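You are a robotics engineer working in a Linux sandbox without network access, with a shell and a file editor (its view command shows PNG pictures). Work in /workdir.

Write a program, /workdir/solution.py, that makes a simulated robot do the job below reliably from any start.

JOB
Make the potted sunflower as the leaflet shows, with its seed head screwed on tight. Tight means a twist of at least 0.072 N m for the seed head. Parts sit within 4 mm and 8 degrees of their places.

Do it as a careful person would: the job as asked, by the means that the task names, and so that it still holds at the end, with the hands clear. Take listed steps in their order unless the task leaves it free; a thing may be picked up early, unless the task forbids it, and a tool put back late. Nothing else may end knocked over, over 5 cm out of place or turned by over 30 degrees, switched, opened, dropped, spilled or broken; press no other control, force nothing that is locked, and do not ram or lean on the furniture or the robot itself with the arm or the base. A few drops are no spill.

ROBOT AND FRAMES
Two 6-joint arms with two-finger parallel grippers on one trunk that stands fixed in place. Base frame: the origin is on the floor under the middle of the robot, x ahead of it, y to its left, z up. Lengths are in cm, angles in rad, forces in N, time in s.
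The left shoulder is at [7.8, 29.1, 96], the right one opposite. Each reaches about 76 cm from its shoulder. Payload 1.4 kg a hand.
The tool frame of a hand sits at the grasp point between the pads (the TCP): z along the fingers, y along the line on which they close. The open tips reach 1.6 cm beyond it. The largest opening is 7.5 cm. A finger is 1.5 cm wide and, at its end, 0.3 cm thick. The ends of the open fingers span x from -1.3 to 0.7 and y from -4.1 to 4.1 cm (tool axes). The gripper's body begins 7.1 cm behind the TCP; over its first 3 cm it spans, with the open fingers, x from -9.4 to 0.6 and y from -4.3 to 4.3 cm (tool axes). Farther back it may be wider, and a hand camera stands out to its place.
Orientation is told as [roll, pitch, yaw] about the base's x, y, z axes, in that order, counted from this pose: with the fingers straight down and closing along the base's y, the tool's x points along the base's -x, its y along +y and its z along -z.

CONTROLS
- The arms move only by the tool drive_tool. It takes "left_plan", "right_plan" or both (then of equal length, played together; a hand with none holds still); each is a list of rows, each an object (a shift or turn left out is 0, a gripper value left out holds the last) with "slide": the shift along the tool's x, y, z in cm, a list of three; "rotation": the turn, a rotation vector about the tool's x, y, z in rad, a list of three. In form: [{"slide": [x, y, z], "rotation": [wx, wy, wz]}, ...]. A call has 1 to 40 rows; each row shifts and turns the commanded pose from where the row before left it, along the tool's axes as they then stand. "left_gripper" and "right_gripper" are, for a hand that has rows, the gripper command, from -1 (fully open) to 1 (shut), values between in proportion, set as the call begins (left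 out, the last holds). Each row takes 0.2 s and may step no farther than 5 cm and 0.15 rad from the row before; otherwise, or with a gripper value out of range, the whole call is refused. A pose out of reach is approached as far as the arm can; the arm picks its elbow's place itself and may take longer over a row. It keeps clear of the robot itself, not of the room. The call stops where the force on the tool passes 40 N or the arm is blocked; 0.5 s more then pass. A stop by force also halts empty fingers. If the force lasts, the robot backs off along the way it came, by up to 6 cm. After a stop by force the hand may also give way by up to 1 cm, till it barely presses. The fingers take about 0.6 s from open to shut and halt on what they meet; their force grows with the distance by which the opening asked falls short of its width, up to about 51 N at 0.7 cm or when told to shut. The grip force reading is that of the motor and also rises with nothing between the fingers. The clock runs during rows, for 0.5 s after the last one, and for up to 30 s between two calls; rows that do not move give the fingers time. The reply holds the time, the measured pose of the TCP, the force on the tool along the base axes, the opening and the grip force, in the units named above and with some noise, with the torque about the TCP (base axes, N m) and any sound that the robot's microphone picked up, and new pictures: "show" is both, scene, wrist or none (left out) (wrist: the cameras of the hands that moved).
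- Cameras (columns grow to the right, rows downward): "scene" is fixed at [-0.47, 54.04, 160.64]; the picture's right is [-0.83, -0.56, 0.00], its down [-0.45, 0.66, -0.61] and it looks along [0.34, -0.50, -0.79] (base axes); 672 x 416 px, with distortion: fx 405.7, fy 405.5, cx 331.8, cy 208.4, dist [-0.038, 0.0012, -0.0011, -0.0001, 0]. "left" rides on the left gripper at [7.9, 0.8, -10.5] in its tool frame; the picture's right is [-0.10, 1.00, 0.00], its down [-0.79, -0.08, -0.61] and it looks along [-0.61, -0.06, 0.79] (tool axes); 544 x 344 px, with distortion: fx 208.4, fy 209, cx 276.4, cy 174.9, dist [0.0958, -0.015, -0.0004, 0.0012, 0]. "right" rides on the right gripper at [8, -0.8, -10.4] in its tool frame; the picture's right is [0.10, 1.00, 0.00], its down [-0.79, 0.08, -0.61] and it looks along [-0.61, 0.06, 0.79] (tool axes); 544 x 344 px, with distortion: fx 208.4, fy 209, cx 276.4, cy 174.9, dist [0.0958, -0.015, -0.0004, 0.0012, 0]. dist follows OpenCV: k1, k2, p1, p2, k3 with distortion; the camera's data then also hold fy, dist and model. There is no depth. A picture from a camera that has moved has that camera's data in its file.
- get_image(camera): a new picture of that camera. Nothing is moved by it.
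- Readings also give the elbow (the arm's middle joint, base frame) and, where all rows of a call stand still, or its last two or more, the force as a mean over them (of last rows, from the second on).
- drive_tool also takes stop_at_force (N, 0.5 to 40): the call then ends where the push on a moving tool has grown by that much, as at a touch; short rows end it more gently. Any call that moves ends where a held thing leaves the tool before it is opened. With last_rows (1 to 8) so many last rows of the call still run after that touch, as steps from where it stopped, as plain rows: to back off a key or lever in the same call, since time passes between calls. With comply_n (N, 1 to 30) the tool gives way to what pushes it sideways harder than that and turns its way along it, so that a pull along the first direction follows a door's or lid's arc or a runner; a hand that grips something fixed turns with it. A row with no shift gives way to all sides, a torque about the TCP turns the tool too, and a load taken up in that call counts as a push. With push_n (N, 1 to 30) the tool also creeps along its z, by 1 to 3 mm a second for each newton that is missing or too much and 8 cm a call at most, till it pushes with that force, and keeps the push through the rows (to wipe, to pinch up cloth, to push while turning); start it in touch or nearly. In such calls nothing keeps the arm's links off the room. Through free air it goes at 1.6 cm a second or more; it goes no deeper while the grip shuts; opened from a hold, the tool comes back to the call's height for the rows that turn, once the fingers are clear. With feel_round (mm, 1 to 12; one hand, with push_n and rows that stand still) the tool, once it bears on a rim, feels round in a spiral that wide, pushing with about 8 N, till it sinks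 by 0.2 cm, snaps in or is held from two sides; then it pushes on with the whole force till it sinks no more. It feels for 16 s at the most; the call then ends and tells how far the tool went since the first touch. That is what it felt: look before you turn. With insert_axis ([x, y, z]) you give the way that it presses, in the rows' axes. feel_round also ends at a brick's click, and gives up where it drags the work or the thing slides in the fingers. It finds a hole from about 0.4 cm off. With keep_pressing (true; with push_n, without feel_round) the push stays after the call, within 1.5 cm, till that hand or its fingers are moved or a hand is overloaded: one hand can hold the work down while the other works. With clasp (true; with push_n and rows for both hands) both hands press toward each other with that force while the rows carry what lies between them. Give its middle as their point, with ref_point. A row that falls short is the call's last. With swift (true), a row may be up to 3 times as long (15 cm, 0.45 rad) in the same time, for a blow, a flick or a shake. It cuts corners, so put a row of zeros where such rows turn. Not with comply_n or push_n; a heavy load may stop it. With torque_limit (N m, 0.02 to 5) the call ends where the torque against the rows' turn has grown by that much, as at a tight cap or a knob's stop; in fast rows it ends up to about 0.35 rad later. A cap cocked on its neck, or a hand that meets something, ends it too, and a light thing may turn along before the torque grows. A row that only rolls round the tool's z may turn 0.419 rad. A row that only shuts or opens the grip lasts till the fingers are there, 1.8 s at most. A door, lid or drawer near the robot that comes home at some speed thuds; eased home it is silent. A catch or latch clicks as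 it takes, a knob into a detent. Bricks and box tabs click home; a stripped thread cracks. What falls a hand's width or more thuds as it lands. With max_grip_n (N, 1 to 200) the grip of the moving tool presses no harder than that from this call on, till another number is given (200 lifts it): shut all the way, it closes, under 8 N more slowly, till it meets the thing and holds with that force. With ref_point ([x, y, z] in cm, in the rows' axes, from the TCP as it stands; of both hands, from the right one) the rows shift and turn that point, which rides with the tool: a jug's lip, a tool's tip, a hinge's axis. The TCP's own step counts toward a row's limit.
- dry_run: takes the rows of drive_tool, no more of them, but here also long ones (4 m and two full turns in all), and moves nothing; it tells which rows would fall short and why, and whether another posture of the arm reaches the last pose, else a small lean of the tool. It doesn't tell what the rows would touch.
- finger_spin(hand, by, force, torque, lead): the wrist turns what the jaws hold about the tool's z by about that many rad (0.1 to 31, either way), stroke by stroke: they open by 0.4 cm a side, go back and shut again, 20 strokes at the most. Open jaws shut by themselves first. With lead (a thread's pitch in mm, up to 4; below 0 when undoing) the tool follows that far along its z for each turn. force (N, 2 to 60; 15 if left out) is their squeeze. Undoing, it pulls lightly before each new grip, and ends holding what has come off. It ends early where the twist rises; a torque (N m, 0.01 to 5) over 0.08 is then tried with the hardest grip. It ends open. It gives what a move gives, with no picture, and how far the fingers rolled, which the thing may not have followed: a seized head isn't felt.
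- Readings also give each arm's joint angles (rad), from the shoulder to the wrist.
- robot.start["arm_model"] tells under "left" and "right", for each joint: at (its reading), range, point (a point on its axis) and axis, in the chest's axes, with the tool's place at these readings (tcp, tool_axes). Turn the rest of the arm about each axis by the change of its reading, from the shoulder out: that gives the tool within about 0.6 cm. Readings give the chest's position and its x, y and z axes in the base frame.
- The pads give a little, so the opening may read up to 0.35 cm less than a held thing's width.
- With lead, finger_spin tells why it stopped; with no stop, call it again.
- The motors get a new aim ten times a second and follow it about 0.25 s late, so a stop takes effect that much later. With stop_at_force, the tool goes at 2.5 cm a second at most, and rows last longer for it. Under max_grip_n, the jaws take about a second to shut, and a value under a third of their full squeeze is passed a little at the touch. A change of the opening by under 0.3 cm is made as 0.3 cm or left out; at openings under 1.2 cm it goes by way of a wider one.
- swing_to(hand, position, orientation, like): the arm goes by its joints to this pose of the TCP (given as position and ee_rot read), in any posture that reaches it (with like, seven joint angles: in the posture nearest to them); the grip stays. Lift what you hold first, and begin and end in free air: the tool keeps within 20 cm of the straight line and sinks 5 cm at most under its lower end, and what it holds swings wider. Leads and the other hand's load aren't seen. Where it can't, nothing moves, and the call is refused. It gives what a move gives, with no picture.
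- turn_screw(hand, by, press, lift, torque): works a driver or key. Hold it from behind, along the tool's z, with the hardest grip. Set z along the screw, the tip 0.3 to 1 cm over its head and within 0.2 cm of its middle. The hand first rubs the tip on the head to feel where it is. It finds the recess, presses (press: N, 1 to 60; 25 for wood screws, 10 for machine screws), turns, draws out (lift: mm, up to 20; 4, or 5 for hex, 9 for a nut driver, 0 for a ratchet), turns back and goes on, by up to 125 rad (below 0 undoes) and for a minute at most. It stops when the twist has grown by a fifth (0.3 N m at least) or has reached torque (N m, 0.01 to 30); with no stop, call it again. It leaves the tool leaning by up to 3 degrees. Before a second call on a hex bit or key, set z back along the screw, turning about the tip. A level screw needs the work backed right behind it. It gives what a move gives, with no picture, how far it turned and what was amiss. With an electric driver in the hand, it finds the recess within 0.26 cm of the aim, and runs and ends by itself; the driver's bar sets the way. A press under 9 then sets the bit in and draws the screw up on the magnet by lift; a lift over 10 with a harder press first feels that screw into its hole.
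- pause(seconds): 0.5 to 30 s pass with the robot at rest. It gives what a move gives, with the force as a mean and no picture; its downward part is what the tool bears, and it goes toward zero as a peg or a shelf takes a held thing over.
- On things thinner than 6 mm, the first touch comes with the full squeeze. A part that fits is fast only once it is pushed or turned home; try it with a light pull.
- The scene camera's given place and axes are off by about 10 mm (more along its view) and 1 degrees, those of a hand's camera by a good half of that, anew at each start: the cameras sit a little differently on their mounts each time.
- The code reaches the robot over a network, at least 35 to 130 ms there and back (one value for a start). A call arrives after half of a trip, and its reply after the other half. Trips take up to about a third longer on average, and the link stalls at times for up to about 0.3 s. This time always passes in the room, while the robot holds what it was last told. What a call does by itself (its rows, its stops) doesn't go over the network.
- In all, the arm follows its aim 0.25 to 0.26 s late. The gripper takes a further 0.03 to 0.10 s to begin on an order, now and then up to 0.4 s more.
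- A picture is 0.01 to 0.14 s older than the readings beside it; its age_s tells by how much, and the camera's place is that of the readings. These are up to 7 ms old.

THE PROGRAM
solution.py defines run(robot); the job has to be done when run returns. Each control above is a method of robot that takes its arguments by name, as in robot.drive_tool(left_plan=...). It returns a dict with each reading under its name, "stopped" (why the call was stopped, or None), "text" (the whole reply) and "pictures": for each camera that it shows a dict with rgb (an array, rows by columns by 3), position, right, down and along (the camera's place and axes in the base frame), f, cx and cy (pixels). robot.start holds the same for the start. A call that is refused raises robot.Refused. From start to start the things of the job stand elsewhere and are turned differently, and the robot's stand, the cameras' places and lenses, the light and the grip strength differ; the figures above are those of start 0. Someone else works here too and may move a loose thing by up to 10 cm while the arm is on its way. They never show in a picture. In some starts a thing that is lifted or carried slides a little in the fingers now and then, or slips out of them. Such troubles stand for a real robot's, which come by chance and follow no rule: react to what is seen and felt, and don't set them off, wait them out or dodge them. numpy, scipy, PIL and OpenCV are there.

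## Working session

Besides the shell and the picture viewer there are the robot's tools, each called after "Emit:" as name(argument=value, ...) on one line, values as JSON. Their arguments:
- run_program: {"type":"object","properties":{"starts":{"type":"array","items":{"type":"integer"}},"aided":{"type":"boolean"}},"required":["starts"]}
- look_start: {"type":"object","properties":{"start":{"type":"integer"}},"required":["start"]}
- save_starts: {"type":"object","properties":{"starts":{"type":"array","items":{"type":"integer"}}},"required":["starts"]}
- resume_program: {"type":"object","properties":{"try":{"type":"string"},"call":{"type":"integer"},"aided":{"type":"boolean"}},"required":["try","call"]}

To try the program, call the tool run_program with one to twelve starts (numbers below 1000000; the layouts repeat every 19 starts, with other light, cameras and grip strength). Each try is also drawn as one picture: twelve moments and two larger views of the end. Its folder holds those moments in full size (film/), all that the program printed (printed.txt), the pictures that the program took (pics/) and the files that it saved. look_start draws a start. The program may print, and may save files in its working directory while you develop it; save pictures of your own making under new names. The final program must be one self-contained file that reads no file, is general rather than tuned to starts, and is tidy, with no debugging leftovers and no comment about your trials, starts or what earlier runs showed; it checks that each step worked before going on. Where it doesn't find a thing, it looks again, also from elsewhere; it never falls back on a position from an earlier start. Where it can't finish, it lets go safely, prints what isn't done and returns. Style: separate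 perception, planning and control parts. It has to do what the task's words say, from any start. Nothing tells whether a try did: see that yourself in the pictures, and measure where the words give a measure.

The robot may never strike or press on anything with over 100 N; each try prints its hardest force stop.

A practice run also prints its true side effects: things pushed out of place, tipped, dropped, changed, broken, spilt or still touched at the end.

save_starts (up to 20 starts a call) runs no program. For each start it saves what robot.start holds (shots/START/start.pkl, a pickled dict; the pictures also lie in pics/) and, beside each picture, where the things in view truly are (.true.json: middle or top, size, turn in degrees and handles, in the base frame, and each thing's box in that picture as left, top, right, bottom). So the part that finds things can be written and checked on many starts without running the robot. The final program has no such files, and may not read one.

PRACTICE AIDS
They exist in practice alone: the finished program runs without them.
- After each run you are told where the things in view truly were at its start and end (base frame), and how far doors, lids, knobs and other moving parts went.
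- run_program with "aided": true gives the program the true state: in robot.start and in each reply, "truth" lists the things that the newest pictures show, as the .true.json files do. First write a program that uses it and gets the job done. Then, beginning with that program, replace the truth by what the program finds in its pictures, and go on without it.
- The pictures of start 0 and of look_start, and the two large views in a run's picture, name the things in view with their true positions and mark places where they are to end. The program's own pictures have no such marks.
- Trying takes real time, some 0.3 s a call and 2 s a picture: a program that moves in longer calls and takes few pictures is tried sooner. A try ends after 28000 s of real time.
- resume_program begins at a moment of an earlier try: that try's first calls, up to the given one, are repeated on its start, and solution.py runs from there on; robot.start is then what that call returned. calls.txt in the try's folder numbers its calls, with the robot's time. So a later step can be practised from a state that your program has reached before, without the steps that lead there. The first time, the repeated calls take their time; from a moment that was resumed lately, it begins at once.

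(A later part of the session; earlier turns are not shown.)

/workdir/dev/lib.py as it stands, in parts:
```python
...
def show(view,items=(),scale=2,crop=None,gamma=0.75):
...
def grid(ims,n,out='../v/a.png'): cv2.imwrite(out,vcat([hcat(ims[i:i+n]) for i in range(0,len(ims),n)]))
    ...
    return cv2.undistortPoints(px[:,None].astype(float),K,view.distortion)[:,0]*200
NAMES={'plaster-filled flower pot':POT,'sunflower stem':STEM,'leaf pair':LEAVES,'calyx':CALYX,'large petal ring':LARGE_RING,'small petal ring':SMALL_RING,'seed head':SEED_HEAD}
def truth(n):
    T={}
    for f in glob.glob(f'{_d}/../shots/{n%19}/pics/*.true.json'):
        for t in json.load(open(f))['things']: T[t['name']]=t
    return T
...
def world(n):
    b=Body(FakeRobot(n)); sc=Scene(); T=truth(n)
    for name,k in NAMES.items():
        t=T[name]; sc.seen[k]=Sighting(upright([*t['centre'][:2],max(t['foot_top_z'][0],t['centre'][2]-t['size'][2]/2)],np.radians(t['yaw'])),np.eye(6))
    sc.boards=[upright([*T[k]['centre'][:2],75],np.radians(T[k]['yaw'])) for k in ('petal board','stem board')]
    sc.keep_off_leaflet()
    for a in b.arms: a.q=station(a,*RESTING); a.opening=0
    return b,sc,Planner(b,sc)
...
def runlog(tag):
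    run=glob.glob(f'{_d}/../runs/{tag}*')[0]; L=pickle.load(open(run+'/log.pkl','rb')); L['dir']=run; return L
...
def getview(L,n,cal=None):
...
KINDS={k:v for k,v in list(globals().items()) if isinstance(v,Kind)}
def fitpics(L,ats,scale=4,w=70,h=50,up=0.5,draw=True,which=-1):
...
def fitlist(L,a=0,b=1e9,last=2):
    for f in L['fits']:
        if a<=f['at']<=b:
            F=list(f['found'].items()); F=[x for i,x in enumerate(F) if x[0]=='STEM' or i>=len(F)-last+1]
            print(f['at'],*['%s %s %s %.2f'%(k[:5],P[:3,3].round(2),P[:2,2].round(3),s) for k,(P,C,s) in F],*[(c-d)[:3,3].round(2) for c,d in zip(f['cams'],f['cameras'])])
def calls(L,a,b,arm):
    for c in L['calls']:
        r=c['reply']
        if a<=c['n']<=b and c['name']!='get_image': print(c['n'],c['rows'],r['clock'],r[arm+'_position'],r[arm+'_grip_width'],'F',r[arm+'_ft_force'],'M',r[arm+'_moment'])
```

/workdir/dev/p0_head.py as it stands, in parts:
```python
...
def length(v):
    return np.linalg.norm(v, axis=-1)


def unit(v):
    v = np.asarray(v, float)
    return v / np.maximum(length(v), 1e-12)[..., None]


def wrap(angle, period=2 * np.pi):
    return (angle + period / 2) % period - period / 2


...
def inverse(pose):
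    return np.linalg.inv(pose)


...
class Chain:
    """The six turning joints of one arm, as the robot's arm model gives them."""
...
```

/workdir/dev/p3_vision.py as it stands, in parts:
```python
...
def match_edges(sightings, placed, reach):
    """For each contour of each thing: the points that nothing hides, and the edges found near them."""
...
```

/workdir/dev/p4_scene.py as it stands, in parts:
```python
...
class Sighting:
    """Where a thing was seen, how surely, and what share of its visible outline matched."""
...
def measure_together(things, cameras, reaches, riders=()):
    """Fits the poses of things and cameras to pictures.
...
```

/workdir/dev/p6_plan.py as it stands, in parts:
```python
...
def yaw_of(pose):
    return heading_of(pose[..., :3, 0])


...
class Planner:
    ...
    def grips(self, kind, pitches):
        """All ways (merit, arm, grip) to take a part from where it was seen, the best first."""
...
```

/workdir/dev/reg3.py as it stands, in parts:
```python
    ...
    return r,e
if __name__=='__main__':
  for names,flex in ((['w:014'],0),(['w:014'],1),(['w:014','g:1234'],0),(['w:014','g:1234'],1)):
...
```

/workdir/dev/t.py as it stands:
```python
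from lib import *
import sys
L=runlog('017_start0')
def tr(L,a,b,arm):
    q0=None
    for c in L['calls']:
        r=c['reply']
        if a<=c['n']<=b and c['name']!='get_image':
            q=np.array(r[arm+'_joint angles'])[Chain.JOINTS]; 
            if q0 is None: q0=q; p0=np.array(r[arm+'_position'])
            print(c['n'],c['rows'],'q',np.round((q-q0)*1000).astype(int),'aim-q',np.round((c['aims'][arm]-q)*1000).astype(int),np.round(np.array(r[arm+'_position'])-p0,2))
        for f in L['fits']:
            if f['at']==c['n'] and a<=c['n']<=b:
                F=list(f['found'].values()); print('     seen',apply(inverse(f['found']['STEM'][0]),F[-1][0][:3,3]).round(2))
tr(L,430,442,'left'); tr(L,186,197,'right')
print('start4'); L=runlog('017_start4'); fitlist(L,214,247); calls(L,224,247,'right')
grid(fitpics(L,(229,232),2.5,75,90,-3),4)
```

View /workdir/v/a.png

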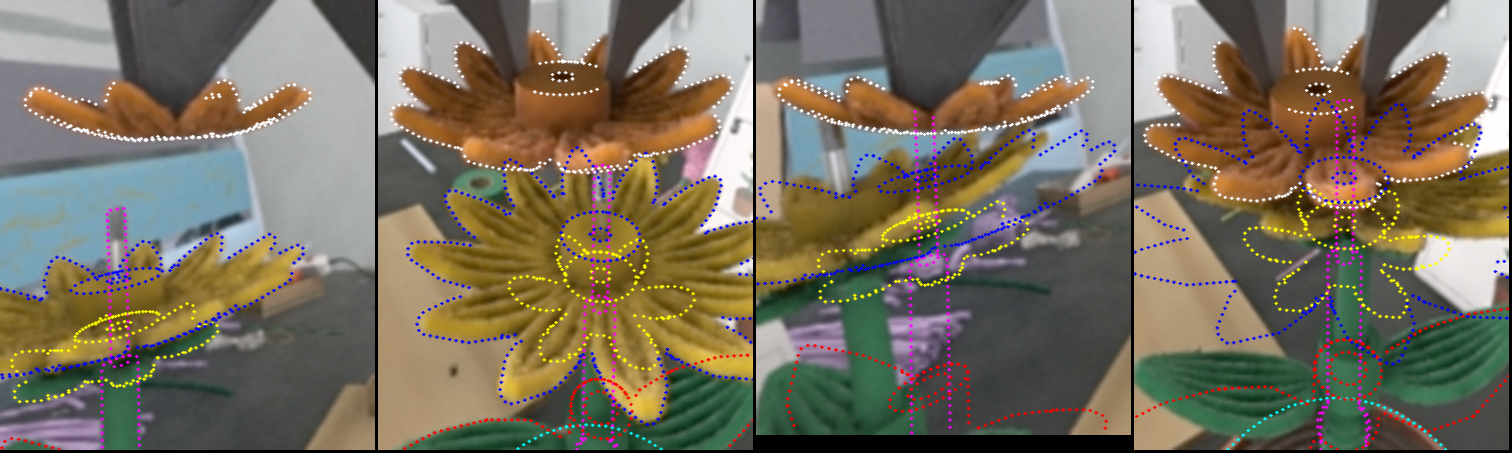

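```bash
cd /workdir/dev; cat > t2.py <<'E'
from lib import *
for tag in ('017_start4','017_start0','017_start1'):
  L=runlog(tag); print(tag); last={}
  for c in L['calls']:
    r=c['reply']
    if c['name']!='get_image':
      for a in ('left','right'):
        q=np.array(r[a+'_joint angles'])[Chain.JOINTS]; d=np.round((c['aims'][a]-q)*1000).astype(int); m=np.abs(d).max()
        if (m>45 and abs(m-last.get(a,0))>8): print(c['n'],a,c['rows'],q,d,r[a+'_position'],[l for l in r['text'].split('\n') if ':' not in l or not l.startswith(('left','right','chest','clock'))])
        last[a]=m
E
python3 t2.py
```

```text
017_start4
64 right 10 [ 0.656  0.084  2.22  -0.091  1.168 -0.307] [  9 -34 -95 124  -9  -3] [36.5, 0.1, 93.06] []
68 right 23 [-0.035 -0.4    2.026  1.194  1.545 -0.063] [  35   41 -159   94    4   42] [25.95, -30.53, 100.76] []
83 right 21 [ 0.759 -0.03   2.19  -0.065  1.74   0.11 ] [  20   16 -105   87   10   12] [39.08, -1.83, 98.05] []
117 right 20 [-0.026 -0.374  2.014  1.197  1.55  -0.054] [  29   33 -150   95  -17   17] [26.2, -30.44, 100.62] []
132 right 27 [ 0.824 -0.143  2.114  0.354  1.051 -0.382] [  16   36 -117   75  -21   -9] [26.0, 1.72, 99.63] []
176 right 26 [-0.035 -0.354  2.011  1.203  1.541 -0.061] [  33   29 -148   91    7   43] [26.22, -30.5, 100.35] []
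185 left 3 [-0.374  0.302  2.491 -0.236  1.604  0.023] [ 13  61 -29 -44   7  21] [37.01, 42.63, 77.79] []
187 left 4 [-0.368  0.311  2.48  -0.234  1.613  0.033] [  7  52 -18 -46  -2  11] [37.3, 42.64, 77.75] []
191 right 27 [ 0.824 -0.14   2.114  0.353  1.045 -0.374] [  21   33 -118   76  -15  -11] [25.9, 1.74, 99.56] []
212 right 26 [-0.028 -0.354  2.011  1.201  1.545 -0.059] [  32   28 -148   93    6   39] [26.27, -30.42, 100.32] []
215 right 16 [ 0.337  0.197  2.538 -0.129  1.531 -0.017] [ 41 -59 -66 118  -8  28] [34.95, -19.23, 78.86] []
219 right 5 [ 0.346  0.243  2.587 -0.323  1.56  -0.012] [ 24 -34 -65  82   6  29] [36.32, -18.96, 78.22] []
221 right 4 [ 0.33   0.244  2.578 -0.312  1.531 -0.021] [ 24 -28 -82 111 -10   8] [36.46, -18.96, 78.23] []
223 right 4 [ 0.326  0.264  2.567 -0.326  1.524 -0.031] [ 28 -48 -71 125  -3  18] [36.88, -18.86, 78.07] []
225 right 12 [ 0.326  0.059  2.532 -0.126  1.522 -0.031] [  28  -62 -106  137   -1   18] [37.09, -18.8, 83.08] []
226 right 24 [ 0.803  0.264  1.356  0.843  1.438 -0.079] [  18   82 -232  111    6    9] [36.12, 3.84, 104.97] []
230 right 9 [ 0.782  0.335  1.374  0.777  1.421 -0.096] [   3  101 -177  148   -8   -9] [37.83, 4.54, 101.94] []
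233 right 6 [ 0.78   0.475  1.14   0.944  1.442 -0.112] [   6  138 -242  231   12  -12] [39.16, 5.16, 101.99] []
239 right 4 [ 0.805  0.552  0.997  1.094  1.484 -0.122] [  14  169 -288  243   10   -9] [38.49, 5.13, 101.85] []
242 right 5 [ 0.794  0.595  0.923  1.147  1.47  -0.133] [   0  193 -330  266   -5   -6] [38.95, 5.04, 101.75] []
245 right 4 [ 0.787  0.641  0.843  1.211  1.464 -0.14 ] [   1  264 -470  340   -4  -10] [39.13, 4.86, 101.71] []
017_start0
19 left 28 [ 0.37   0.761  2.253 -0.871  1.251  1.107] [ 49 -16  16   0 -55  11] [46.23, 4.77, 78.02] []
301 left 4 [-0.253  0.201  2.566 -0.089  1.587 -0.01 ] [ 16  39  12 -46  19  18] [33.65, 37.46, 77.8] []
303 left 2 [-0.25   0.204  2.566 -0.093  1.592 -0.01 ] [ 20  63  12 -67  27  19] [33.7, 37.47, 77.76] []
305 left 4 [-0.239  0.22   2.566 -0.126  1.606  0.   ] [  9  47  12 -34  13   9] [34.21, 37.47, 77.6] []
350 right 3 [ 0.354  0.511  2.135  0.014  1.539 -0.031] [ -6  47  21 -57 -30  -8] [42.52, -16.04, 77.01] []
017_start1
19 left 25 [ 0.255  0.747  2.192 -0.763  1.157  1.049] [ 45 -15  17  16 -68   8] [48.8, 8.39, 78.76] []
19 right 25 [ 0.476  0.873  1.925 -0.66   1.354  1.265] [ 51 -21  22  18 -39  -3] [50.99, 1.87, 78.6] []
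51 right 9 [0.812 0.382 1.78  0.166 1.88  0.29 ] [  8  30  24 -48   6  11] [43.07, 3.47, 92.49] []
```

```bash
cd /workdir/dev; cat > t2.py <<'E'
from lib import *
L=runlog('017_start4')
for c in L['calls']:
    r=c['reply']
    if 55<=c['n']<=69 and c['name']!='get_image':
        q=np.array(r['right_joint angles'])[Chain.JOINTS]; print(c['n'],c['rows'],c['args'],r['clock'],q,np.round((c['aims']['right']-q)*1000).astype(int),r['right_position'],r['right_grip_width'],r['right_ft_force'],r['stopped'])
print([c['reply']['text'] for c in L['calls'] if c['n']==64][0][:900])
print(set(k for c in L['calls'] for k in c['reply']))
E
python3 t2.py; sed -n 60,68p ../runs/017_start4/calls.txt | cut -c1-400; head -16 ../runs/017_start4/printed.txt
```

```text
57 9 {} 88.2 [ 0.717  0.202  2.009  0.047  1.232 -0.271] [ -6  33  17 -39   2  -8] [37.78, 3.57, 93.85] 1.01 [-1.8, -2.2, 5.2] None
60 10 {} 91.2 [ 0.717  0.227  2.049 -0.073  1.22  -0.267] [ -6  42  23  -2  14 -12] [38.28, 4.26, 93.09] 1.01 [-1.6, -1.5, 5.1] None
63 4 {'max_grip_n': 200, 'right_gripper': 0.29599999999999993} 93.5 [ 0.717  0.227  2.049 -0.073  1.216 -0.267] [ -6  42  23  -2  18 -12] [38.22, 4.36, 93.19] 2.59 [-0.3, -0.6, 0.4] None
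64 10 {} 96.1 [ 0.656  0.084  2.22  -0.091  1.168 -0.307] [  9 -34 -95 124  -9  -3] [36.5, 0.1, 93.06] 2.59 [0.4, 1.7, 0.4] None
67 16 {} 100.3 [ 0.654  0.084  2.222 -0.091  1.168 -0.309] [ 11 -34 -97 124  -9  -1] [36.46, 0.07, 93.03] 2.59 [0.5, 0.6, -1.1] None
68 23 {} 105.6 [-0.035 -0.4    2.026  1.194  1.545 -0.063] [  35   41 -159   94    4   42] [25.95, -30.53, 100.76] 2.59 [-0.2, 0.8, -0.2] None
69 4 {'max_grip_n': 200, 'left_gripper': 1.0, 'right_gripper': 1.0} 107.2 [-0.035 -0.4    2.023  1.196  1.548 -0.059] [  35   41 -156   92    1   38] [25.93, -30.56, 100.86] 0.0 [-0.7, -0.5, -1.3] None
clock: 96.1
left_position: [34.93, 12.36, 87.54]
left_ee_rot: [0.0, -0.683, -0.113]
left_ft_force: [-0.1, 1.0, 1.9]
left_moment: [0.04, 0.04, -0.03]
left_grip_width: 0.0
left_grip_force: 38.6
left_joint angles: [0.654, -0.005, 0.0, 2.363, 0.176, 1.902, 0.436]
left_elbow: [7.5, 28.9, 122.41]
right_position: [36.5, 0.1, 93.06]
right_ee_rot: [-0.035, -0.986, 1.185]
right_ft_force: [0.4, 1.7, 0.4]
right_moment: [-0.01, -0.06, -0.02]
right_grip_width: 2.59
right_grip_force: 0.2
right_joint angles: [0.656, 0.084, 0.0, 2.22, -0.091, 1.168, -0.307]
right_elbow: [9.39, -27.41, 122.31]
right joints allow a turn about the tool's z of: [2.443, -1.745]
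chest position: [-0.01, -0.0, 96.0]
chest axes: [[1.0, 0.0, 0.0], [0.0, 1.0, 0.0], [0.0, 0.0, 1.0]]
{'left_ee_rot', 'right_elbow', 'right_position', 'clock', 'right_mean force', 'left_ft_force', 'taken', 'left_moment', 'left_grip_width', 'chest position', "right joints allow a turn about the tool's z of", 'right_moment', 'right_grip_force', 'right_grip_width', "left joints allow a turn about the tool's z of", 'chest axes', 'text', 'truth', 'right hand out of reach, approached as far as the arm can', 'left_joint angles', 'stopped', 'left_grip_force', 'left_mean force', 'left_position', 'right_ee_rot', 'right_joint angles', 'right_ft_force', 'left_elbow'}
60 91.2 s drive_tool
61 91.3 s get_image
62 91.5 s get_image
63 93.5 s drive_tool
64 96.1 s drive_tool
65 96.2 s get_image
66 96.4 s get_image
67 100.3 s drive_tool
68 105.6 s drive_tool
step 0 done: call 16 clock [19.7] cpu 4
step 1 done: call 16 clock [19.7] cpu 0
step 2 done: call 22 clock [45.9] cpu 0
line 38 [ 0.01 -0.14 -0.79] [ 0.02 -0.01  0.07]
line 41 [-0.07 -0.21 -0.28] [-0.    0.01  0.04]
line 44 [-0.05 -0.12 -0.16] [-0.01  0.    0.05]
line 47 [ 0.05 -0.31 -0.14] [-0.   -0.    0.01]
line 51 [-0.21 -0.07 -0.12] [-0.    0.    0.01]
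line 56 [0.09 0.03 0.1 ] [ 0.   -0.01 -0.  ]
stem 7.2 [0.01 0.05 7.97] [0.02 0.   1.  ] [-1.8 -2.2  5.2]
stem 5.3 [0.24 0.42 7.4 ] [0.06 0.01 1.  ] [-1.6 -1.5  5.1]
  ! 63 None ["right hand out of reach, approached as far as the arm can: row 1 (row 1: the arm can't take that pose from this posture; short by 0.0 cm and 0.07 rad)"]
check stem [0. 0. 0.] [ 0.02 -0.01  1.  ] [0.93 0.95]
step 3 done: call 69 clock [107.2] cpu 2
line 85 [-0.4   0.07 -1.68] [ 0.02  0.01 -0.  ]
line 88 [ 0.02 -0.25 -0.35] [ 0.01 -0.01 -0.  ]
```

```bash
cd /workdir/dev; sed -i '/^tr(L,430/,$d' t.py; cat >> t.py <<'E'
L=runlog('017_start1'); tr(L,89,131,'right'); fitlist(L,79,177)
for tag in ('017_start0','017_start1','017_start2','017_start4'):
    L=runlog(tag); print(tag)
    for f in L['fits']:
        if 'STEM' in f['found'] and ('POT_HOLE' in f['found'] or ('POT' in f['found'] and len(f['found'])==2)):
            T=[v for v in L['views'] if v['n']==f['views'][-1]][0]['truth']; P=f['found'].get('POT_HOLE',f['found'].get('POT'))[0]
            w=lambda a:round(float(wrap(a,90)),0)
            print('  ',f['at'],'pot yaw err',w(np.degrees(yaw_of(P))-T['plaster-filled flower pot']['yaw']),'stem yaw err',w(np.degrees(yaw_of(f['found']['STEM'][0]))-T['sunflower stem']['yaw']),'true mismatch',w(T['sunflower stem']['yaw']-T['plaster-filled flower pot']['yaw']),T['sunflower stem']['foot_top_z'],T['sunflower stem']['tilt'],f['found']['STEM'][0][2,3].round(2))
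E
python3 t.py
```

```text
     seen [ 0.1   0.08 20.19]
90 5 q [0 0 0 0 0 0] aim-q [ 10  11  -3 -28 -14  -8] [0. 0. 0.]
     seen [ 0.06  0.12 18.62]
93 14 q [ 0  0 -1  0  0  0] aim-q [ 10  11  -2 -28 -14  -8] [0.01 0.04 0.03]
     seen [ 0.21  0.27 15.1 ]
96 3 q [ 0  0 -1  0  0  0] aim-q [ 10  11  -2 -28 -14  -8] [0.01 0.05 0.05]
97 3 q [ 2  0 -3  0  0  0] aim-q [  8  11   0 -28 -14  -8] [-0.01  0.04  0.06]
98 3 q [ 2  0 -3  0  0  0] aim-q [  8  11   0 -28 -14  -8] [-0.01  0.05  0.07]
99 3 q [ 2  0 -3 -1  0  0] aim-q [  8  11   0 -27 -14  -8] [0.   0.06 0.08]
100 3 q [ 2  0 -3 -1  0  0] aim-q [  8  11   0 -27 -14  -8] [0.   0.07 0.09]
101 3 q [ 2  0 -3 -1  0  0] aim-q [  8  11   0 -27 -14  -8] [0.   0.08 0.1 ]
102 3 q [ 2  0 -3 -1  0  0] aim-q [  8  11   0 -27 -14  -8] [0.   0.09 0.11]
     seen [ 0.26  0.27 15.01]
105 3 q [ 2  2 -5 -1  0  0] aim-q [  8   9   2 -27 -14  -8] [0.01 0.11 0.11]
106 3 q [ 2  2 -5 -1  0  0] aim-q [  8   9   2 -27 -14  -8] [0.02 0.12 0.11]
107 3 q [ 2  2 -5 -1  0  0] aim-q [  8   9   2 -27 -14  -8] [0.02 0.13 0.12]
108 3 q [ 2  2 -5 -1  0  0] aim-q [  8   9   2 -27 -14  -8] [0.02 0.14 0.13]
109 3 q [ 2  2 -5 -1 -2  0] aim-q [  8   9   2 -27 -12  -8] [0.02 0.14 0.13]
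110 3 q [ 2  2 -7 -1 -2  0] aim-q [  8   9   4 -27 -12  -8] [0.03 0.15 0.14]
111 3 q [ 4  2 -7 -1 -2  0] aim-q [  6   9   4 -27 -12  -8] [0.03 0.16 0.15]
     seen [ 0.05  0.1  15.07]
114 3 q [ 4  2 -7 -1 -2 -2] aim-q [  6   9   4 -27 -12  -6] [0.03 0.15 0.16]
115 3 q [ 4  2 -7 -1 -2 -2] aim-q [  6   9   4 -27 -12  -6] [0.03 0.16 0.16]
116 3 q [ 4  2 -7 -1 -2 -2] aim-q [  6   9   4 -27 -12  -6] [0.04 0.17 0.17]
117 3 q [ 4  2 -7 -1 -2 -2] aim-q [  6   9   4 -27 -12  -6] [0.04 0.17 0.17]
118 3 q [ 4  2 -7 -1 -2 -2] aim-q [  6   9   4 -27 -12  -6] [0.04 0.18 0.18]
119 3 q [ 4  2 -8 -1 -2 -2] aim-q [  6   9   5 -27 -12  -6] [0.04 0.19 0.18]
120 3 q [ 4  2 -8 -1 -2 -2] aim-q [  6   9   5 -27 -12  -6] [0.04 0.19 0.19]
     seen [ 0.13  0.16 15.13]
123 3 q [ 4  4 -8 -1 -2 -2] aim-q [  6   7   5 -27 -12  -6] [0.05 0.2  0.19]
124 3 q [ 4  4 -8 -1 -2 -2] aim-q [  6   7   5 -27 -12  -6] [0.04 0.22 0.22]
125 3 q [ 4  4 -8 -1 -2 -2] aim-q [  6   7   5 -27 -12  -6] [0.04 0.22 0.22]
126 3 q [ 4  4 -8 -1 -2 -2] aim-q [  6   7   5 -27 -12  -6] [0.04 0.23 0.23]
127 3 q [ 4  4 -8 -3 -2 -2] aim-q [  6   7   5 -25 -12  -6] [0.05 0.23 0.23]
128 3 q [ 4  4 -8 -3 -2 -2] aim-q [  6   7   5 -25 -12  -6] [0.05 0.24 0.24]
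129 3 q [  4   4 -10  -3  -2  -2] aim-q [  6   7   7 -25 -12  -6] [0.05 0.24 0.24]
     seen [ 0.17  0.17 15.18]
79 STEM [43.9   4.46 80.59] [-0.012  0.001] 0.80 LEAVE [ 44.32   4.09 103.05] [-0.013  0.01 ] 0.00 [ 0.47 -0.47  0.32] [-0.1  -0.26  0.26]
82 STEM [43.91  4.35 80.61] [-0.01 -0.  ] 0.86 LEAVE [ 43.28   4.53 100.66] [-0.011  0.005] 0.00 [-0.16  0.07 -0.18] [ 0.04 -0.13  0.08]
85 STEM [43.96  4.55 80.6 ] [-0.011  0.002] 0.85 LEAVE [ 43.71   4.48 100.95] [-0.023  0.006] 0.00 [ 0.02  0.15 -0.11] [-0.05 -0.01  0.04]
89 STEM [43.89  4.42 80.61] [-0.01  -0.002] 0.84 LEAVE [ 43.59   4.45 100.8 ] [-0.013 -0.004] 0.00 [-0.03 -0.12 -0.06] [-0.03 -0.1  -0.01]
92 STEM [43.87  4.59 80.6 ] [-0.002 -0.008] 0.77 LEAVE [43.7   4.46 99.22] [-0.027  0.003] 0.00 [0.1  0.06 0.04] [0.07 0.08 0.01]
95 STEM [43.89  4.68 80.6 ] [ 0.004 -0.009] 0.85 LEAVE [43.63  4.64 95.71] [-0.014 -0.006] 0.00 [-0.02  0.18  0.07] [ 0.47  0.89 -0.05]
104 STEM [43.89  4.67 80.61] [ 0.01 -0.01] 0.83 LEAVE [43.7   4.68 95.63] [-0.015 -0.009] 0.00 [-0.06  0.03  0.03] [ 0.01  0.   -0.24]
113 STEM [43.94  4.66 80.61] [ 0.012 -0.011] 0.78 LEAVE [44.01  4.51 95.68] [-0.024 -0.006] 0.00 [ 0.02 -0.02  0.  ] [-0.01  0.18 -0.04]
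122 STEM [43.93  4.66 80.61] [ 0.011 -0.012] 0.79 LEAVE [43.9   4.56 95.74] [-0.024 -0.009] 0.00 [-0.08  0.03  0.06] [ 0.05  0.12 -0.03]
131 STEM [43.93  4.62 80.61] [ 0.008 -0.011] 0.88 LEAVE [43.83  4.57 95.78] [-0.032 -0.007] 0.00 [-0.06 -0.03  0.05] [ 0.05  0.13 -0.06]
140 STEM [43.94  4.59 80.61] [ 0.007 -0.01 ] 0.84 LEAVE [43.84  4.58 95.87] [-0.03 -0.01] 0.00 [-0.05 -0.05  0.05] [ 0.03  0.12 -0.01]
149 STEM [43.92  4.56 80.6 ] [ 0.008 -0.01 ] 0.83 LEAVE [43.92  4.51 95.98] [-0.036 -0.012] 0.00 [-0.   -0.03  0.05] [-0.    0.14 -0.03]
152 STEM [43.92  4.53 80.6 ] [ 0.018 -0.014] 0.86 LEAVE [44.38  4.63 95.45] [ 0.014 -0.02 ] 0.01 [ 0.05 -0.03  0.01] [-0.06  0.14 -0.05]
161 STEM [43.92  4.51 80.6 ] [ 0.02  -0.016] 0.91 LEAVE [44.14  4.22 95.53] [ 0.024 -0.001] 0.00 [ 0.04 -0.07  0.01] [0.04 0.01 0.  ]
170 STEM [43.97  4.45 80.6 ] [ 0.021 -0.016] 0.91 LEAVE [44.09  4.26 95.36] [ 0.026 -0.004] 0.00 [ 0.02 -0.07  0.01] [ 0.07 -0.01 -0.01]
017_start0
   44 pot yaw err -2.0 stem yaw err -5.0 true mismatch -3.0 [85.3, 105.0] 2 85.6
   47 pot yaw err -2.0 stem yaw err -8.0 true mismatch 3.0 [84.1, 103.7] 0 84.36
   50 pot yaw err -1.0 stem yaw err -7.0 true mismatch 5.0 [84.1, 103.7] 1 84.38
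   55 pot yaw err -1.0 stem yaw err -8.0 true mismatch 5.0 [83.9, 103.5] 0 84.15
   58 pot yaw err -1.0 stem yaw err -8.0 true mismatch 5.0 [82.7, 102.4] 1 82.88
   61 pot yaw err -1.0 stem yaw err -1.0 true mismatch 0.0 [81.9, 101.7] 7 82.33
   65 pot yaw err -1.0 stem yaw err -1.0 true mismatch 0.0 [81.9, 101.7] 7 80.6
017_start1
   44 pot yaw err 2.0 stem yaw err 5.0 true mismatch 2.0 [85.5, 105.1] 1 85.6
   47 pot yaw err 1.0 stem yaw err 7.0 true mismatch -3.0 [84.2, 103.9] 0 84.38
   50 pot yaw err 1.0 stem yaw err 8.0 true mismatch -5.0 [83.9, 103.6] 0 84.09
   53 pot yaw err 1.0 stem yaw err 7.0 true mismatch -5.0 [82.7, 102.4] 1 82.84
   56 pot yaw err 1.0 stem yaw err 6.0 true mismatch -4.0 [81.0, 100.6] 1 80.87
   60 pot yaw err 1.0 stem yaw err 1.0 true mismatch 1.0 [80.6, 100.2] 0 80.62
017_start2
   44 pot yaw err -4.0 stem yaw err -2.0 true mismatch -4.0 [84.8, 104.5] 1 85.04
   47 pot yaw err -4.0 stem yaw err -4.0 true mismatch -2.0 [83.9, 103.6] 0 84.1
   50 pot yaw err -3.0 stem yaw err -7.0 true mismatch 1.0 [83.7, 103.4] 0 83.92
   53 pot yaw err -2.0 stem yaw err -8.0 true mismatch 4.0 [83.8, 103.5] 0 84.02
   56 pot yaw err -3.0 stem yaw err -9.0 true mismatch 4.0 [82.2, 101.9] 1 82.36
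   59 pot yaw err -3.0 stem yaw err -8.0 true mismatch 4.0 [80.6, 100.2] 0 80.74
   63 pot yaw err -3.0 stem yaw err -8.0 true mismatch 4.0 [80.6, 100.2] 0 80.62
017_start4
   38 pot yaw err 2.0 stem yaw err -4.0 true mismatch 3.0 [84.7, 104.4] 1 84.89
   41 pot yaw err 2.0 stem yaw err -6.0 true mismatch 6.0 [84.2, 103.9] 0 84.38
   44 pot yaw err 2.0 stem yaw err -8.0 true mismatch 7.0 [84.1, 103.7] 0 84.26
   47 pot yaw err 1.0 stem yaw err -8.0 true mismatch 9.0 [84.1, 103.7] 0 84.24
   51 pot yaw err 1.0 stem yaw err -8.0 true mismatch 9.0 [84.1, 103.7] 0 84.22
   56 pot yaw err 1.0 stem yaw err -8.0 true mismatch 9.0 [83.8, 103.5] 1 84.0
   59 pot yaw err 1.0 stem yaw err -8.0 true mismatch 9.0 [82.8, 102.4] 1 82.97
   62 pot yaw err 1.0 stem yaw err -1.0 true mismatch 3.0 [82.1, 101.8] 6 82.39
   66 pot yaw err 1.0 stem yaw err 1.0 true mismatch 1.0 [80.6, 100.2] 0 80.62
```

```bash
cd /workdir/dev; cat > t2.py <<'E'
from lib import *
ims=[]
for tag,at in (('017_start0',44),('017_start1',44),('017_start2',44),('017_start4',38)):
    L=runlog(tag); ims+=fitpics(L,(at,),6,24,34,1.2)+fitpics(L,(at,),6,24,34,1.2,False)
print(L['views'][20]['truth']['sunflower stem'])
L=runlog('017_start1'); fitlist(L,60,79); calls(L,60,79,'left'); print(L['views'][0]['truth'].get('leaf pair'), L['views'][9]['truth'].get('leaf pair'))
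grid(ims[:12],6); 
grid([show(getview(L,n),[],1.0) for n in [v['n'] for v in L['views'] if 64<v['n']<78]],3,'../v/b.png')
E
python3 t2.py
```

```text
{'name': 'sunflower stem', 'centre': [38.3, 4.5, 94.0], 'size': [1.7, 1.7, 19.6], 'yaw': -7.0, 'tilt': 0, 'foot_top_z': [84.2, 103.9], 'call': 41}
60 STEM [43.89  4.44 80.62] [-0.001  0.   ] 0.91 [ 0.05 -0.07  0.02] [-0.04  0.04 -0.06]
66 LEAVE [ 39.33 -26.77  75.79] [-0.316 -0.001] 0.82 [ 0. -0. -0.]
68 LEAVE [ 39.35 -26.56  75.34] [-0.313 -0.01 ] 0.79 [ 0. -0.  0.] [-0.01  0.2  -0.34]
70 LEAVE [ 39.36 -26.51  75.18] [-0.315 -0.02 ] 0.83 [-0. -0.  0.] [ 0.03  0.02 -0.12]
72 LEAVE [ 39.38 -26.56  75.13] [-0.317 -0.016] 0.76 [ 0. -0.  0.] [-0.03  0.03 -0.03]
74 LEAVE [ 39.3  -26.51  75.12] [-0.296 -0.011] 0.75 [ 0. -0.  0.]
79 STEM [43.9   4.46 80.59] [-0.012  0.001] 0.80 LEAVE [ 44.32   4.09 103.05] [-0.013  0.01 ] 0.00 [ 0.47 -0.47  0.32] [-0.1  -0.26  0.26]
61 18 119.9 [25.96, 29.99, 102.68] 0.0 F [-0.2, 0.2, -1.2] M [0.03, 0.02, -0.02]
62 23 125.1 [25.9, 30.04, 102.74] 0.0 F [-0.2, 0.1, -1.2] M [-0.01, -0.01, -0.03]
63 4 126.6 [25.91, 30.04, 102.76] 0.0 F [-0.2, 0.8, -1.1] M [-0.02, -0.01, -0.06]
64 4 128.4 [25.92, 30.05, 102.78] 3.59 F [0.7, 0.4, -1.0] M [-0.01, 0.02, -0.01]
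65 37 136.5 [38.76, -25.76, 83.41] 3.59 F [-1.3, 3.1, -0.1] M [-0.04, 0.04, 0.03]
67 9 139.1 [37.7, -24.1, 77.94] 3.59 F [1.1, -3.7, 0.3] M [0.06, 0.03, 0.02]
69 4 140.6 [38.0, -24.6, 77.81] 3.59 F [0.0, -0.5, -0.7] M [0.03, 0.0, 0.02]
71 3 141.8 [38.4, -25.12, 78.68] 3.59 F [-1.7, 3.2, 0.5] M [-0.07, 0.0, 0.0]
73 4 144.5 [38.43, -25.13, 78.69] 0.0 F [-2.3, 3.7, 0.9] M [-0.02, -0.02, 0.01]
75 12 147.6 [38.54, -24.88, 82.65] 0.0 F [-0.6, 0.3, -1.2] M [-0.04, -0.01, -0.03]
76 28 154.1 [43.35, 5.93, 106.02] 0.0 F [2.3, -2.0, 1.3] M [0.01, -0.01, 0.02]
77 30 160.7 [43.34, 5.93, 106.06] 0.0 F [1.0, -1.5, 0.8] M [0.02, 0.03, 0.02]
{'name': 'leaf pair', 'centre': [39.2, -27.2, 76.7], 'size': [14.4, 3.4, 2.2], 'yaw': -59.0, 'tilt': 17, 'foot_top_z': [74.2, 79.2], 'call': 2} {'name': 'leaf pair', 'centre': [39.2, -27.2, 76.7], 'size': [14.4, 3.4, 2.2], 'yaw': -59.0, 'tilt': 17, 'foot_top_z': [74.2, 79.2], 'call': 15}
```

View /workdir/v/a.png

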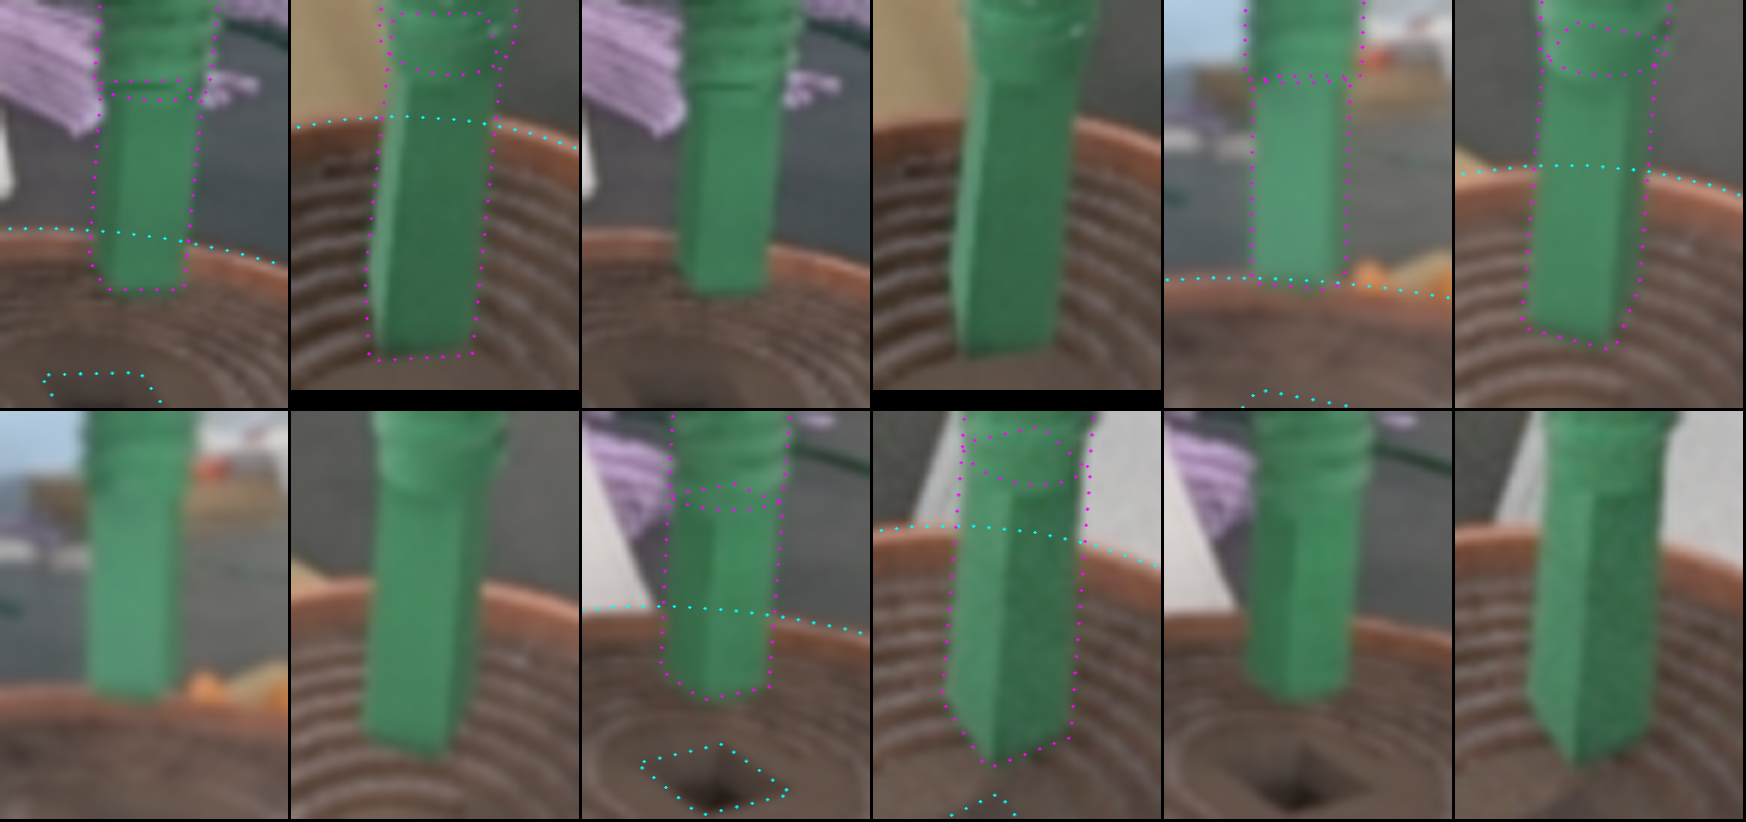

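View /workdir/v/b.png

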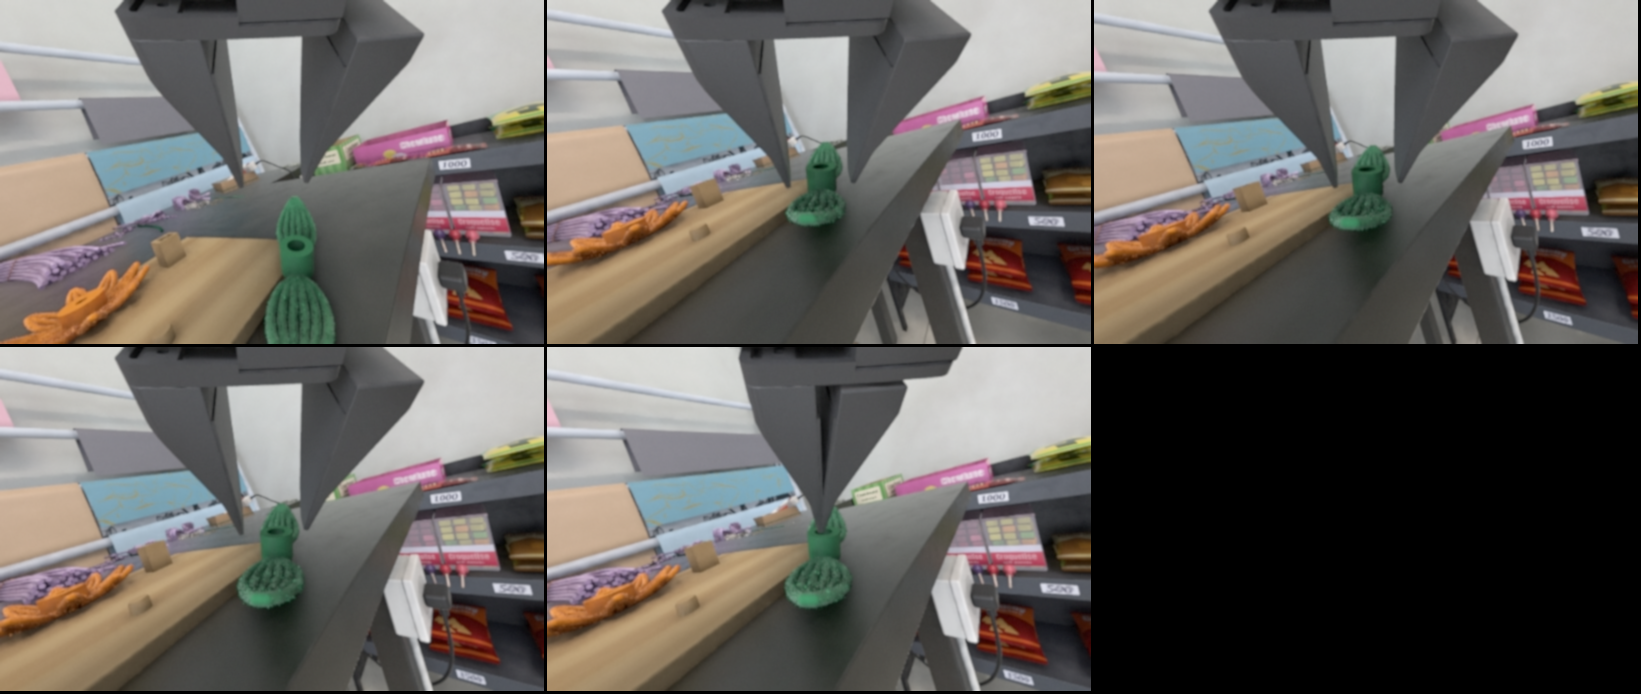

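```bash
cd /workdir/dev; cat > res.py <<'E'
from lib import *
import sys,collections
def refit(L,f):
    V=[getview(L,n) for n in f['views']]; key=lambda x: KINDS[x] if isinstance(x,str) else V[f['views'].index(x)]
    things={KINDS[k]:Sighting(P,C) for k,(P,C,s) in f['things'].items()}
    return V,*measure_together(things,dict(zip(V,f['slack'])),f['reaches'],[(key(a),key(b)) for a,b in f['riders']])
if __name__=='__main__':
  D=collections.defaultdict(list)
  for tag in sys.argv[1:]:
    L=runlog(tag)
    for f in L['fits'][::2]:
        if len(f['found'])<2 or (tag=='017_start4' and f['at']>229) or (tag=='017_start1' and f['at']>60): continue
        V,F,C=refit(L,f)
        S=[(v,k.contours) for v in V for k in F]; P=np.array([inverse(C[v])@F[k].pose for v in V for k in F]); K=[k for v in V for k in F]
        for i,c,pts,sl,off,cl in match_edges(S,P,2):
            if len(pts): D[K[i].name,[id(x) for x in K[i].contours].index(id(c))].append(np.c_[pts,off/length(sl),cl,unit(sl)])
  for (n,ci),d in sorted(D.items()):
    d=np.vstack(d); m=d[:,4]>.5; print(n,ci,'n',len(d),'clear %.2f'%m.mean(),'mean %.3f sd %.3f'%(np.median(d[m,3]),d[m,3].std())); d=d[m]
    r=np.hypot(d[:,0],d[:,1]); nz=d[:,7]
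    if n in('stem','seed head') or ci:
        zs=np.unique(np.round(d[:,2]/(1 if n=='stem' else .3))) 
        for nm,mm in (('side',abs(nz)<.5),('up',nz>.6),('down',nz<-.6)):
            o=[(z,(np.round(d[:,2]/(1 if n=='stem' else .3))==z)&mm) for z in zs]
            print('    ',nm,*['%.1f:%.3f(%d)'%(np.mean(d[x,2]),np.median(d[x,3]),x.sum()) for z,x in o if x.sum()>12])
E
python3 res.py 017_start0 017_start4 017_start2 017_start1
cat > t2.py <<'E'
from lib import *
for n in range(19):
    b,sc,pl=world(n); T=truth(n); out=[]
    for name,k in list(NAMES.items())[2:]:
        t=T[name]; W=pl.grips(k,(0.4,0.5,0.6,0.7)); p=sc.seen[k].point
        near=min(b.arms,key=lambda a:length((p-a.base)[:2])); w=[x for x in W if x[1] is near]
        out.append('%s r%2.0f t%2d %s'%(k.name[:5],length((p-near.base)[:2]),t['tilt'],'%4.1f'%w[0][0] if w else ' -- '))
    print(n,' | '.join(out))
E
python3 t2.py
```

```text
calyx 0 n 4007 clear 0.81 mean -0.005 sd 0.041
calyx 1 n 495 clear 0.13 mean 0.006 sd 0.051
     side 1.2:0.006(61)
     up
     down
calyx 2 n 160 clear 0.60 mean 0.002 sd 0.041
     side 1.2:0.002(96)
     up
     down
hole 0 n 368 clear 0.69 mean 0.016 sd 0.031
hole 1 n 2306 clear 0.91 mean -0.003 sd 0.050
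     side 0.0:-0.016(191) 6.7:0.046(61) 8.8:-0.012(1068)
     up
     down 0.0:-0.014(118) 6.7:0.023(39) 8.7:0.017(14)
large petal ring 0 n 8443 clear 0.91 mean 0.001 sd 0.042
large petal ring 1 n 692 clear 0.39 mean -0.001 sd 0.032
     side 1.5:-0.001(271)
     up
     down
large petal ring 2 n 190 clear 0.72 mean 0.005 sd 0.035
     side 1.5:0.005(136)
     up
     down
leaf pair 0 n 10355 clear 0.86 mean 0.002 sd 0.042
leaf pair 1 n 1038 clear 0.21 mean 0.023 sd 0.034
     side 1.9:0.024(178)
     up
     down
leaf pair 2 n 345 clear 0.53 mean 0.030 sd 0.041
     side 1.9:0.030(177)
     up
     down
pot 0 n 3631 clear 0.93 mean -0.002 sd 0.037
seed head 0 n 185 clear 0.78 mean -0.003 sd 0.035
     side 0.0:-0.001(83) 0.3:0.005(15) 1.5:-0.022(27)
     up
     down
small petal ring 0 n 3401 clear 0.93 mean 0.004 sd 0.040
small petal ring 1 n 306 clear 0.12 mean 0.010 sd 0.056
     side 1.5:0.010(36)
     up
     down
small petal ring 2 n 78 clear 0.88 mean 0.001 sd 0.037
     side 1.5:0.001(69)
     up
     down
stem 0 n 7225 clear 0.85 mean 0.022 sd 0.038
     side 3.2:-0.006(180) 4.0:0.022(266) 5.0:0.027(377) 6.0:0.026(435) 7.0:0.028(447) 8.3:0.020(885) 9.2:0.023(269) 10.0:0.023(387) 11.0:0.024(442) 12.0:0.028(520) 13.0:0.023(549) 14.1:0.020(659)
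     up 8.5:0.019(29)
     down
stem 1 n 2784 clear 0.91 mean 0.004 sd 0.045
     side 14.5:-0.002(123) 15.0:0.016(313) 16.0:0.007(302) 17.1:0.001(416) 18.0:0.008(496) 19.0:0.010(388) 19.6:-0.004(166)
     up
     down
stem 2 n 828 clear 0.80 mean -0.015 sd 0.039
     side 0.1:-0.019(184) 1.0:-0.014(168) 2.0:-0.022(177) 2.7:-0.005(94)
     up
     down
0 leaf  r36 t 0  2.0 | calyx r40 t 0  1.7 | large r29 t 0  1.7 | small r40 t 0  1.7 | seed  r29 t 0  1.4
1 leaf  r33 t17  2.1 | calyx r31 t21  1.6 | large r44 t 0  1.7 | small r49 t 0  1.7 | seed  r33 t21  1.5
2 leaf  r22 t 0  0.7 | calyx r37 t 0  1.7 | large r29 t 0  1.7 | small r37 t 0  1.7 | seed  r34 t14  1.4
3 leaf  r33 t 0  2.0 | calyx r45 t 0  1.7 | large r29 t 0  1.7 | small r47 t 0  1.7 | seed  r32 t 0  1.4
4 leaf  r25 t 0  0.1 | calyx r36 t 0  1.7 | large r34 t 0  1.7 | small r32 t 0  1.7 | seed  r19 t16 -0.6
5 leaf  r24 t 0  1.3 | calyx r21 t 0  0.5 | large r31 t 2  1.7 | small r19 t 0 -0.2 | seed  r32 t15  1.2
6 leaf  r33 t 0  2.0 | calyx r38 t 0  1.7 | large r32 t 1  1.7 | small r42 t 0  1.7 | seed  r38 t 0  1.4
7 leaf  r33 t 0  2.0 | calyx r53 t 0  1.7 | large r42 t 0  1.7 | small r43 t 0  1.7 | seed  r38 t19  1.3
8 leaf  r33 t25  1.0 | calyx r39 t 0  1.7 | large r18 t 0 -0.6 | small r37 t 0  1.7 | seed  r25 t 0  1.2
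9 leaf  r43 t 0  1.6 | calyx r45 t 0  1.7 | large r30 t 0  1.7 | small r39 t 0  1.7 | seed  r36 t 0  1.0
10 leaf  r45 t 0  2.0 | calyx r46 t 0  1.7 | large r34 t13  1.4 | small r50 t16  1.8 | seed  r38 t 0  1.4
11 leaf  r23 t 0  0.9 | calyx r41 t 0  1.7 | large r22 t 0  0.7 | small r26 t 0  1.5 | seed  r36 t 0  1.4
12 leaf  r22 t 0  0.7 | calyx r23 t 0  0.8 | large r37 t 0  1.7 | small r40 t 0  1.7 | seed  r24 t24  0.8
13 leaf  r35 t 0  2.0 | calyx r28 t17  1.6 | large r37 t 0  1.7 | small r50 t 0  1.7 | seed  r30 t 0  1.4
14 leaf  r43 t 0  2.0 | calyx r51 t 0  1.7 | large r38 t 0  1.7 | small r52 t 0  1.7 | seed  r35 t 0  1.4
15 leaf  r26 t 0  1.8 | calyx r43 t 0  1.7 | large r30 t14  1.5 | small r39 t 0  1.7 | seed  r36 t 0  1.4
16 leaf  r34 t 0  2.0 | calyx r34 t 0  1.7 | large r29 t16  1.6 | small r33 t 0  1.7 | seed  r23 t 0  0.5
17 leaf  r34 t 2  2.0 | calyx r32 t20  1.6 | large r46 t 0  1.7 | small r48 t 0  1.7 | seed  r50 t 0  1.4
18 leaf  r27 t 0  1.9 | calyx r32 t14  1.3 | large r31 t14  1.4 | small r44 t16  1.8 | seed  r27 t 0  1.4
```

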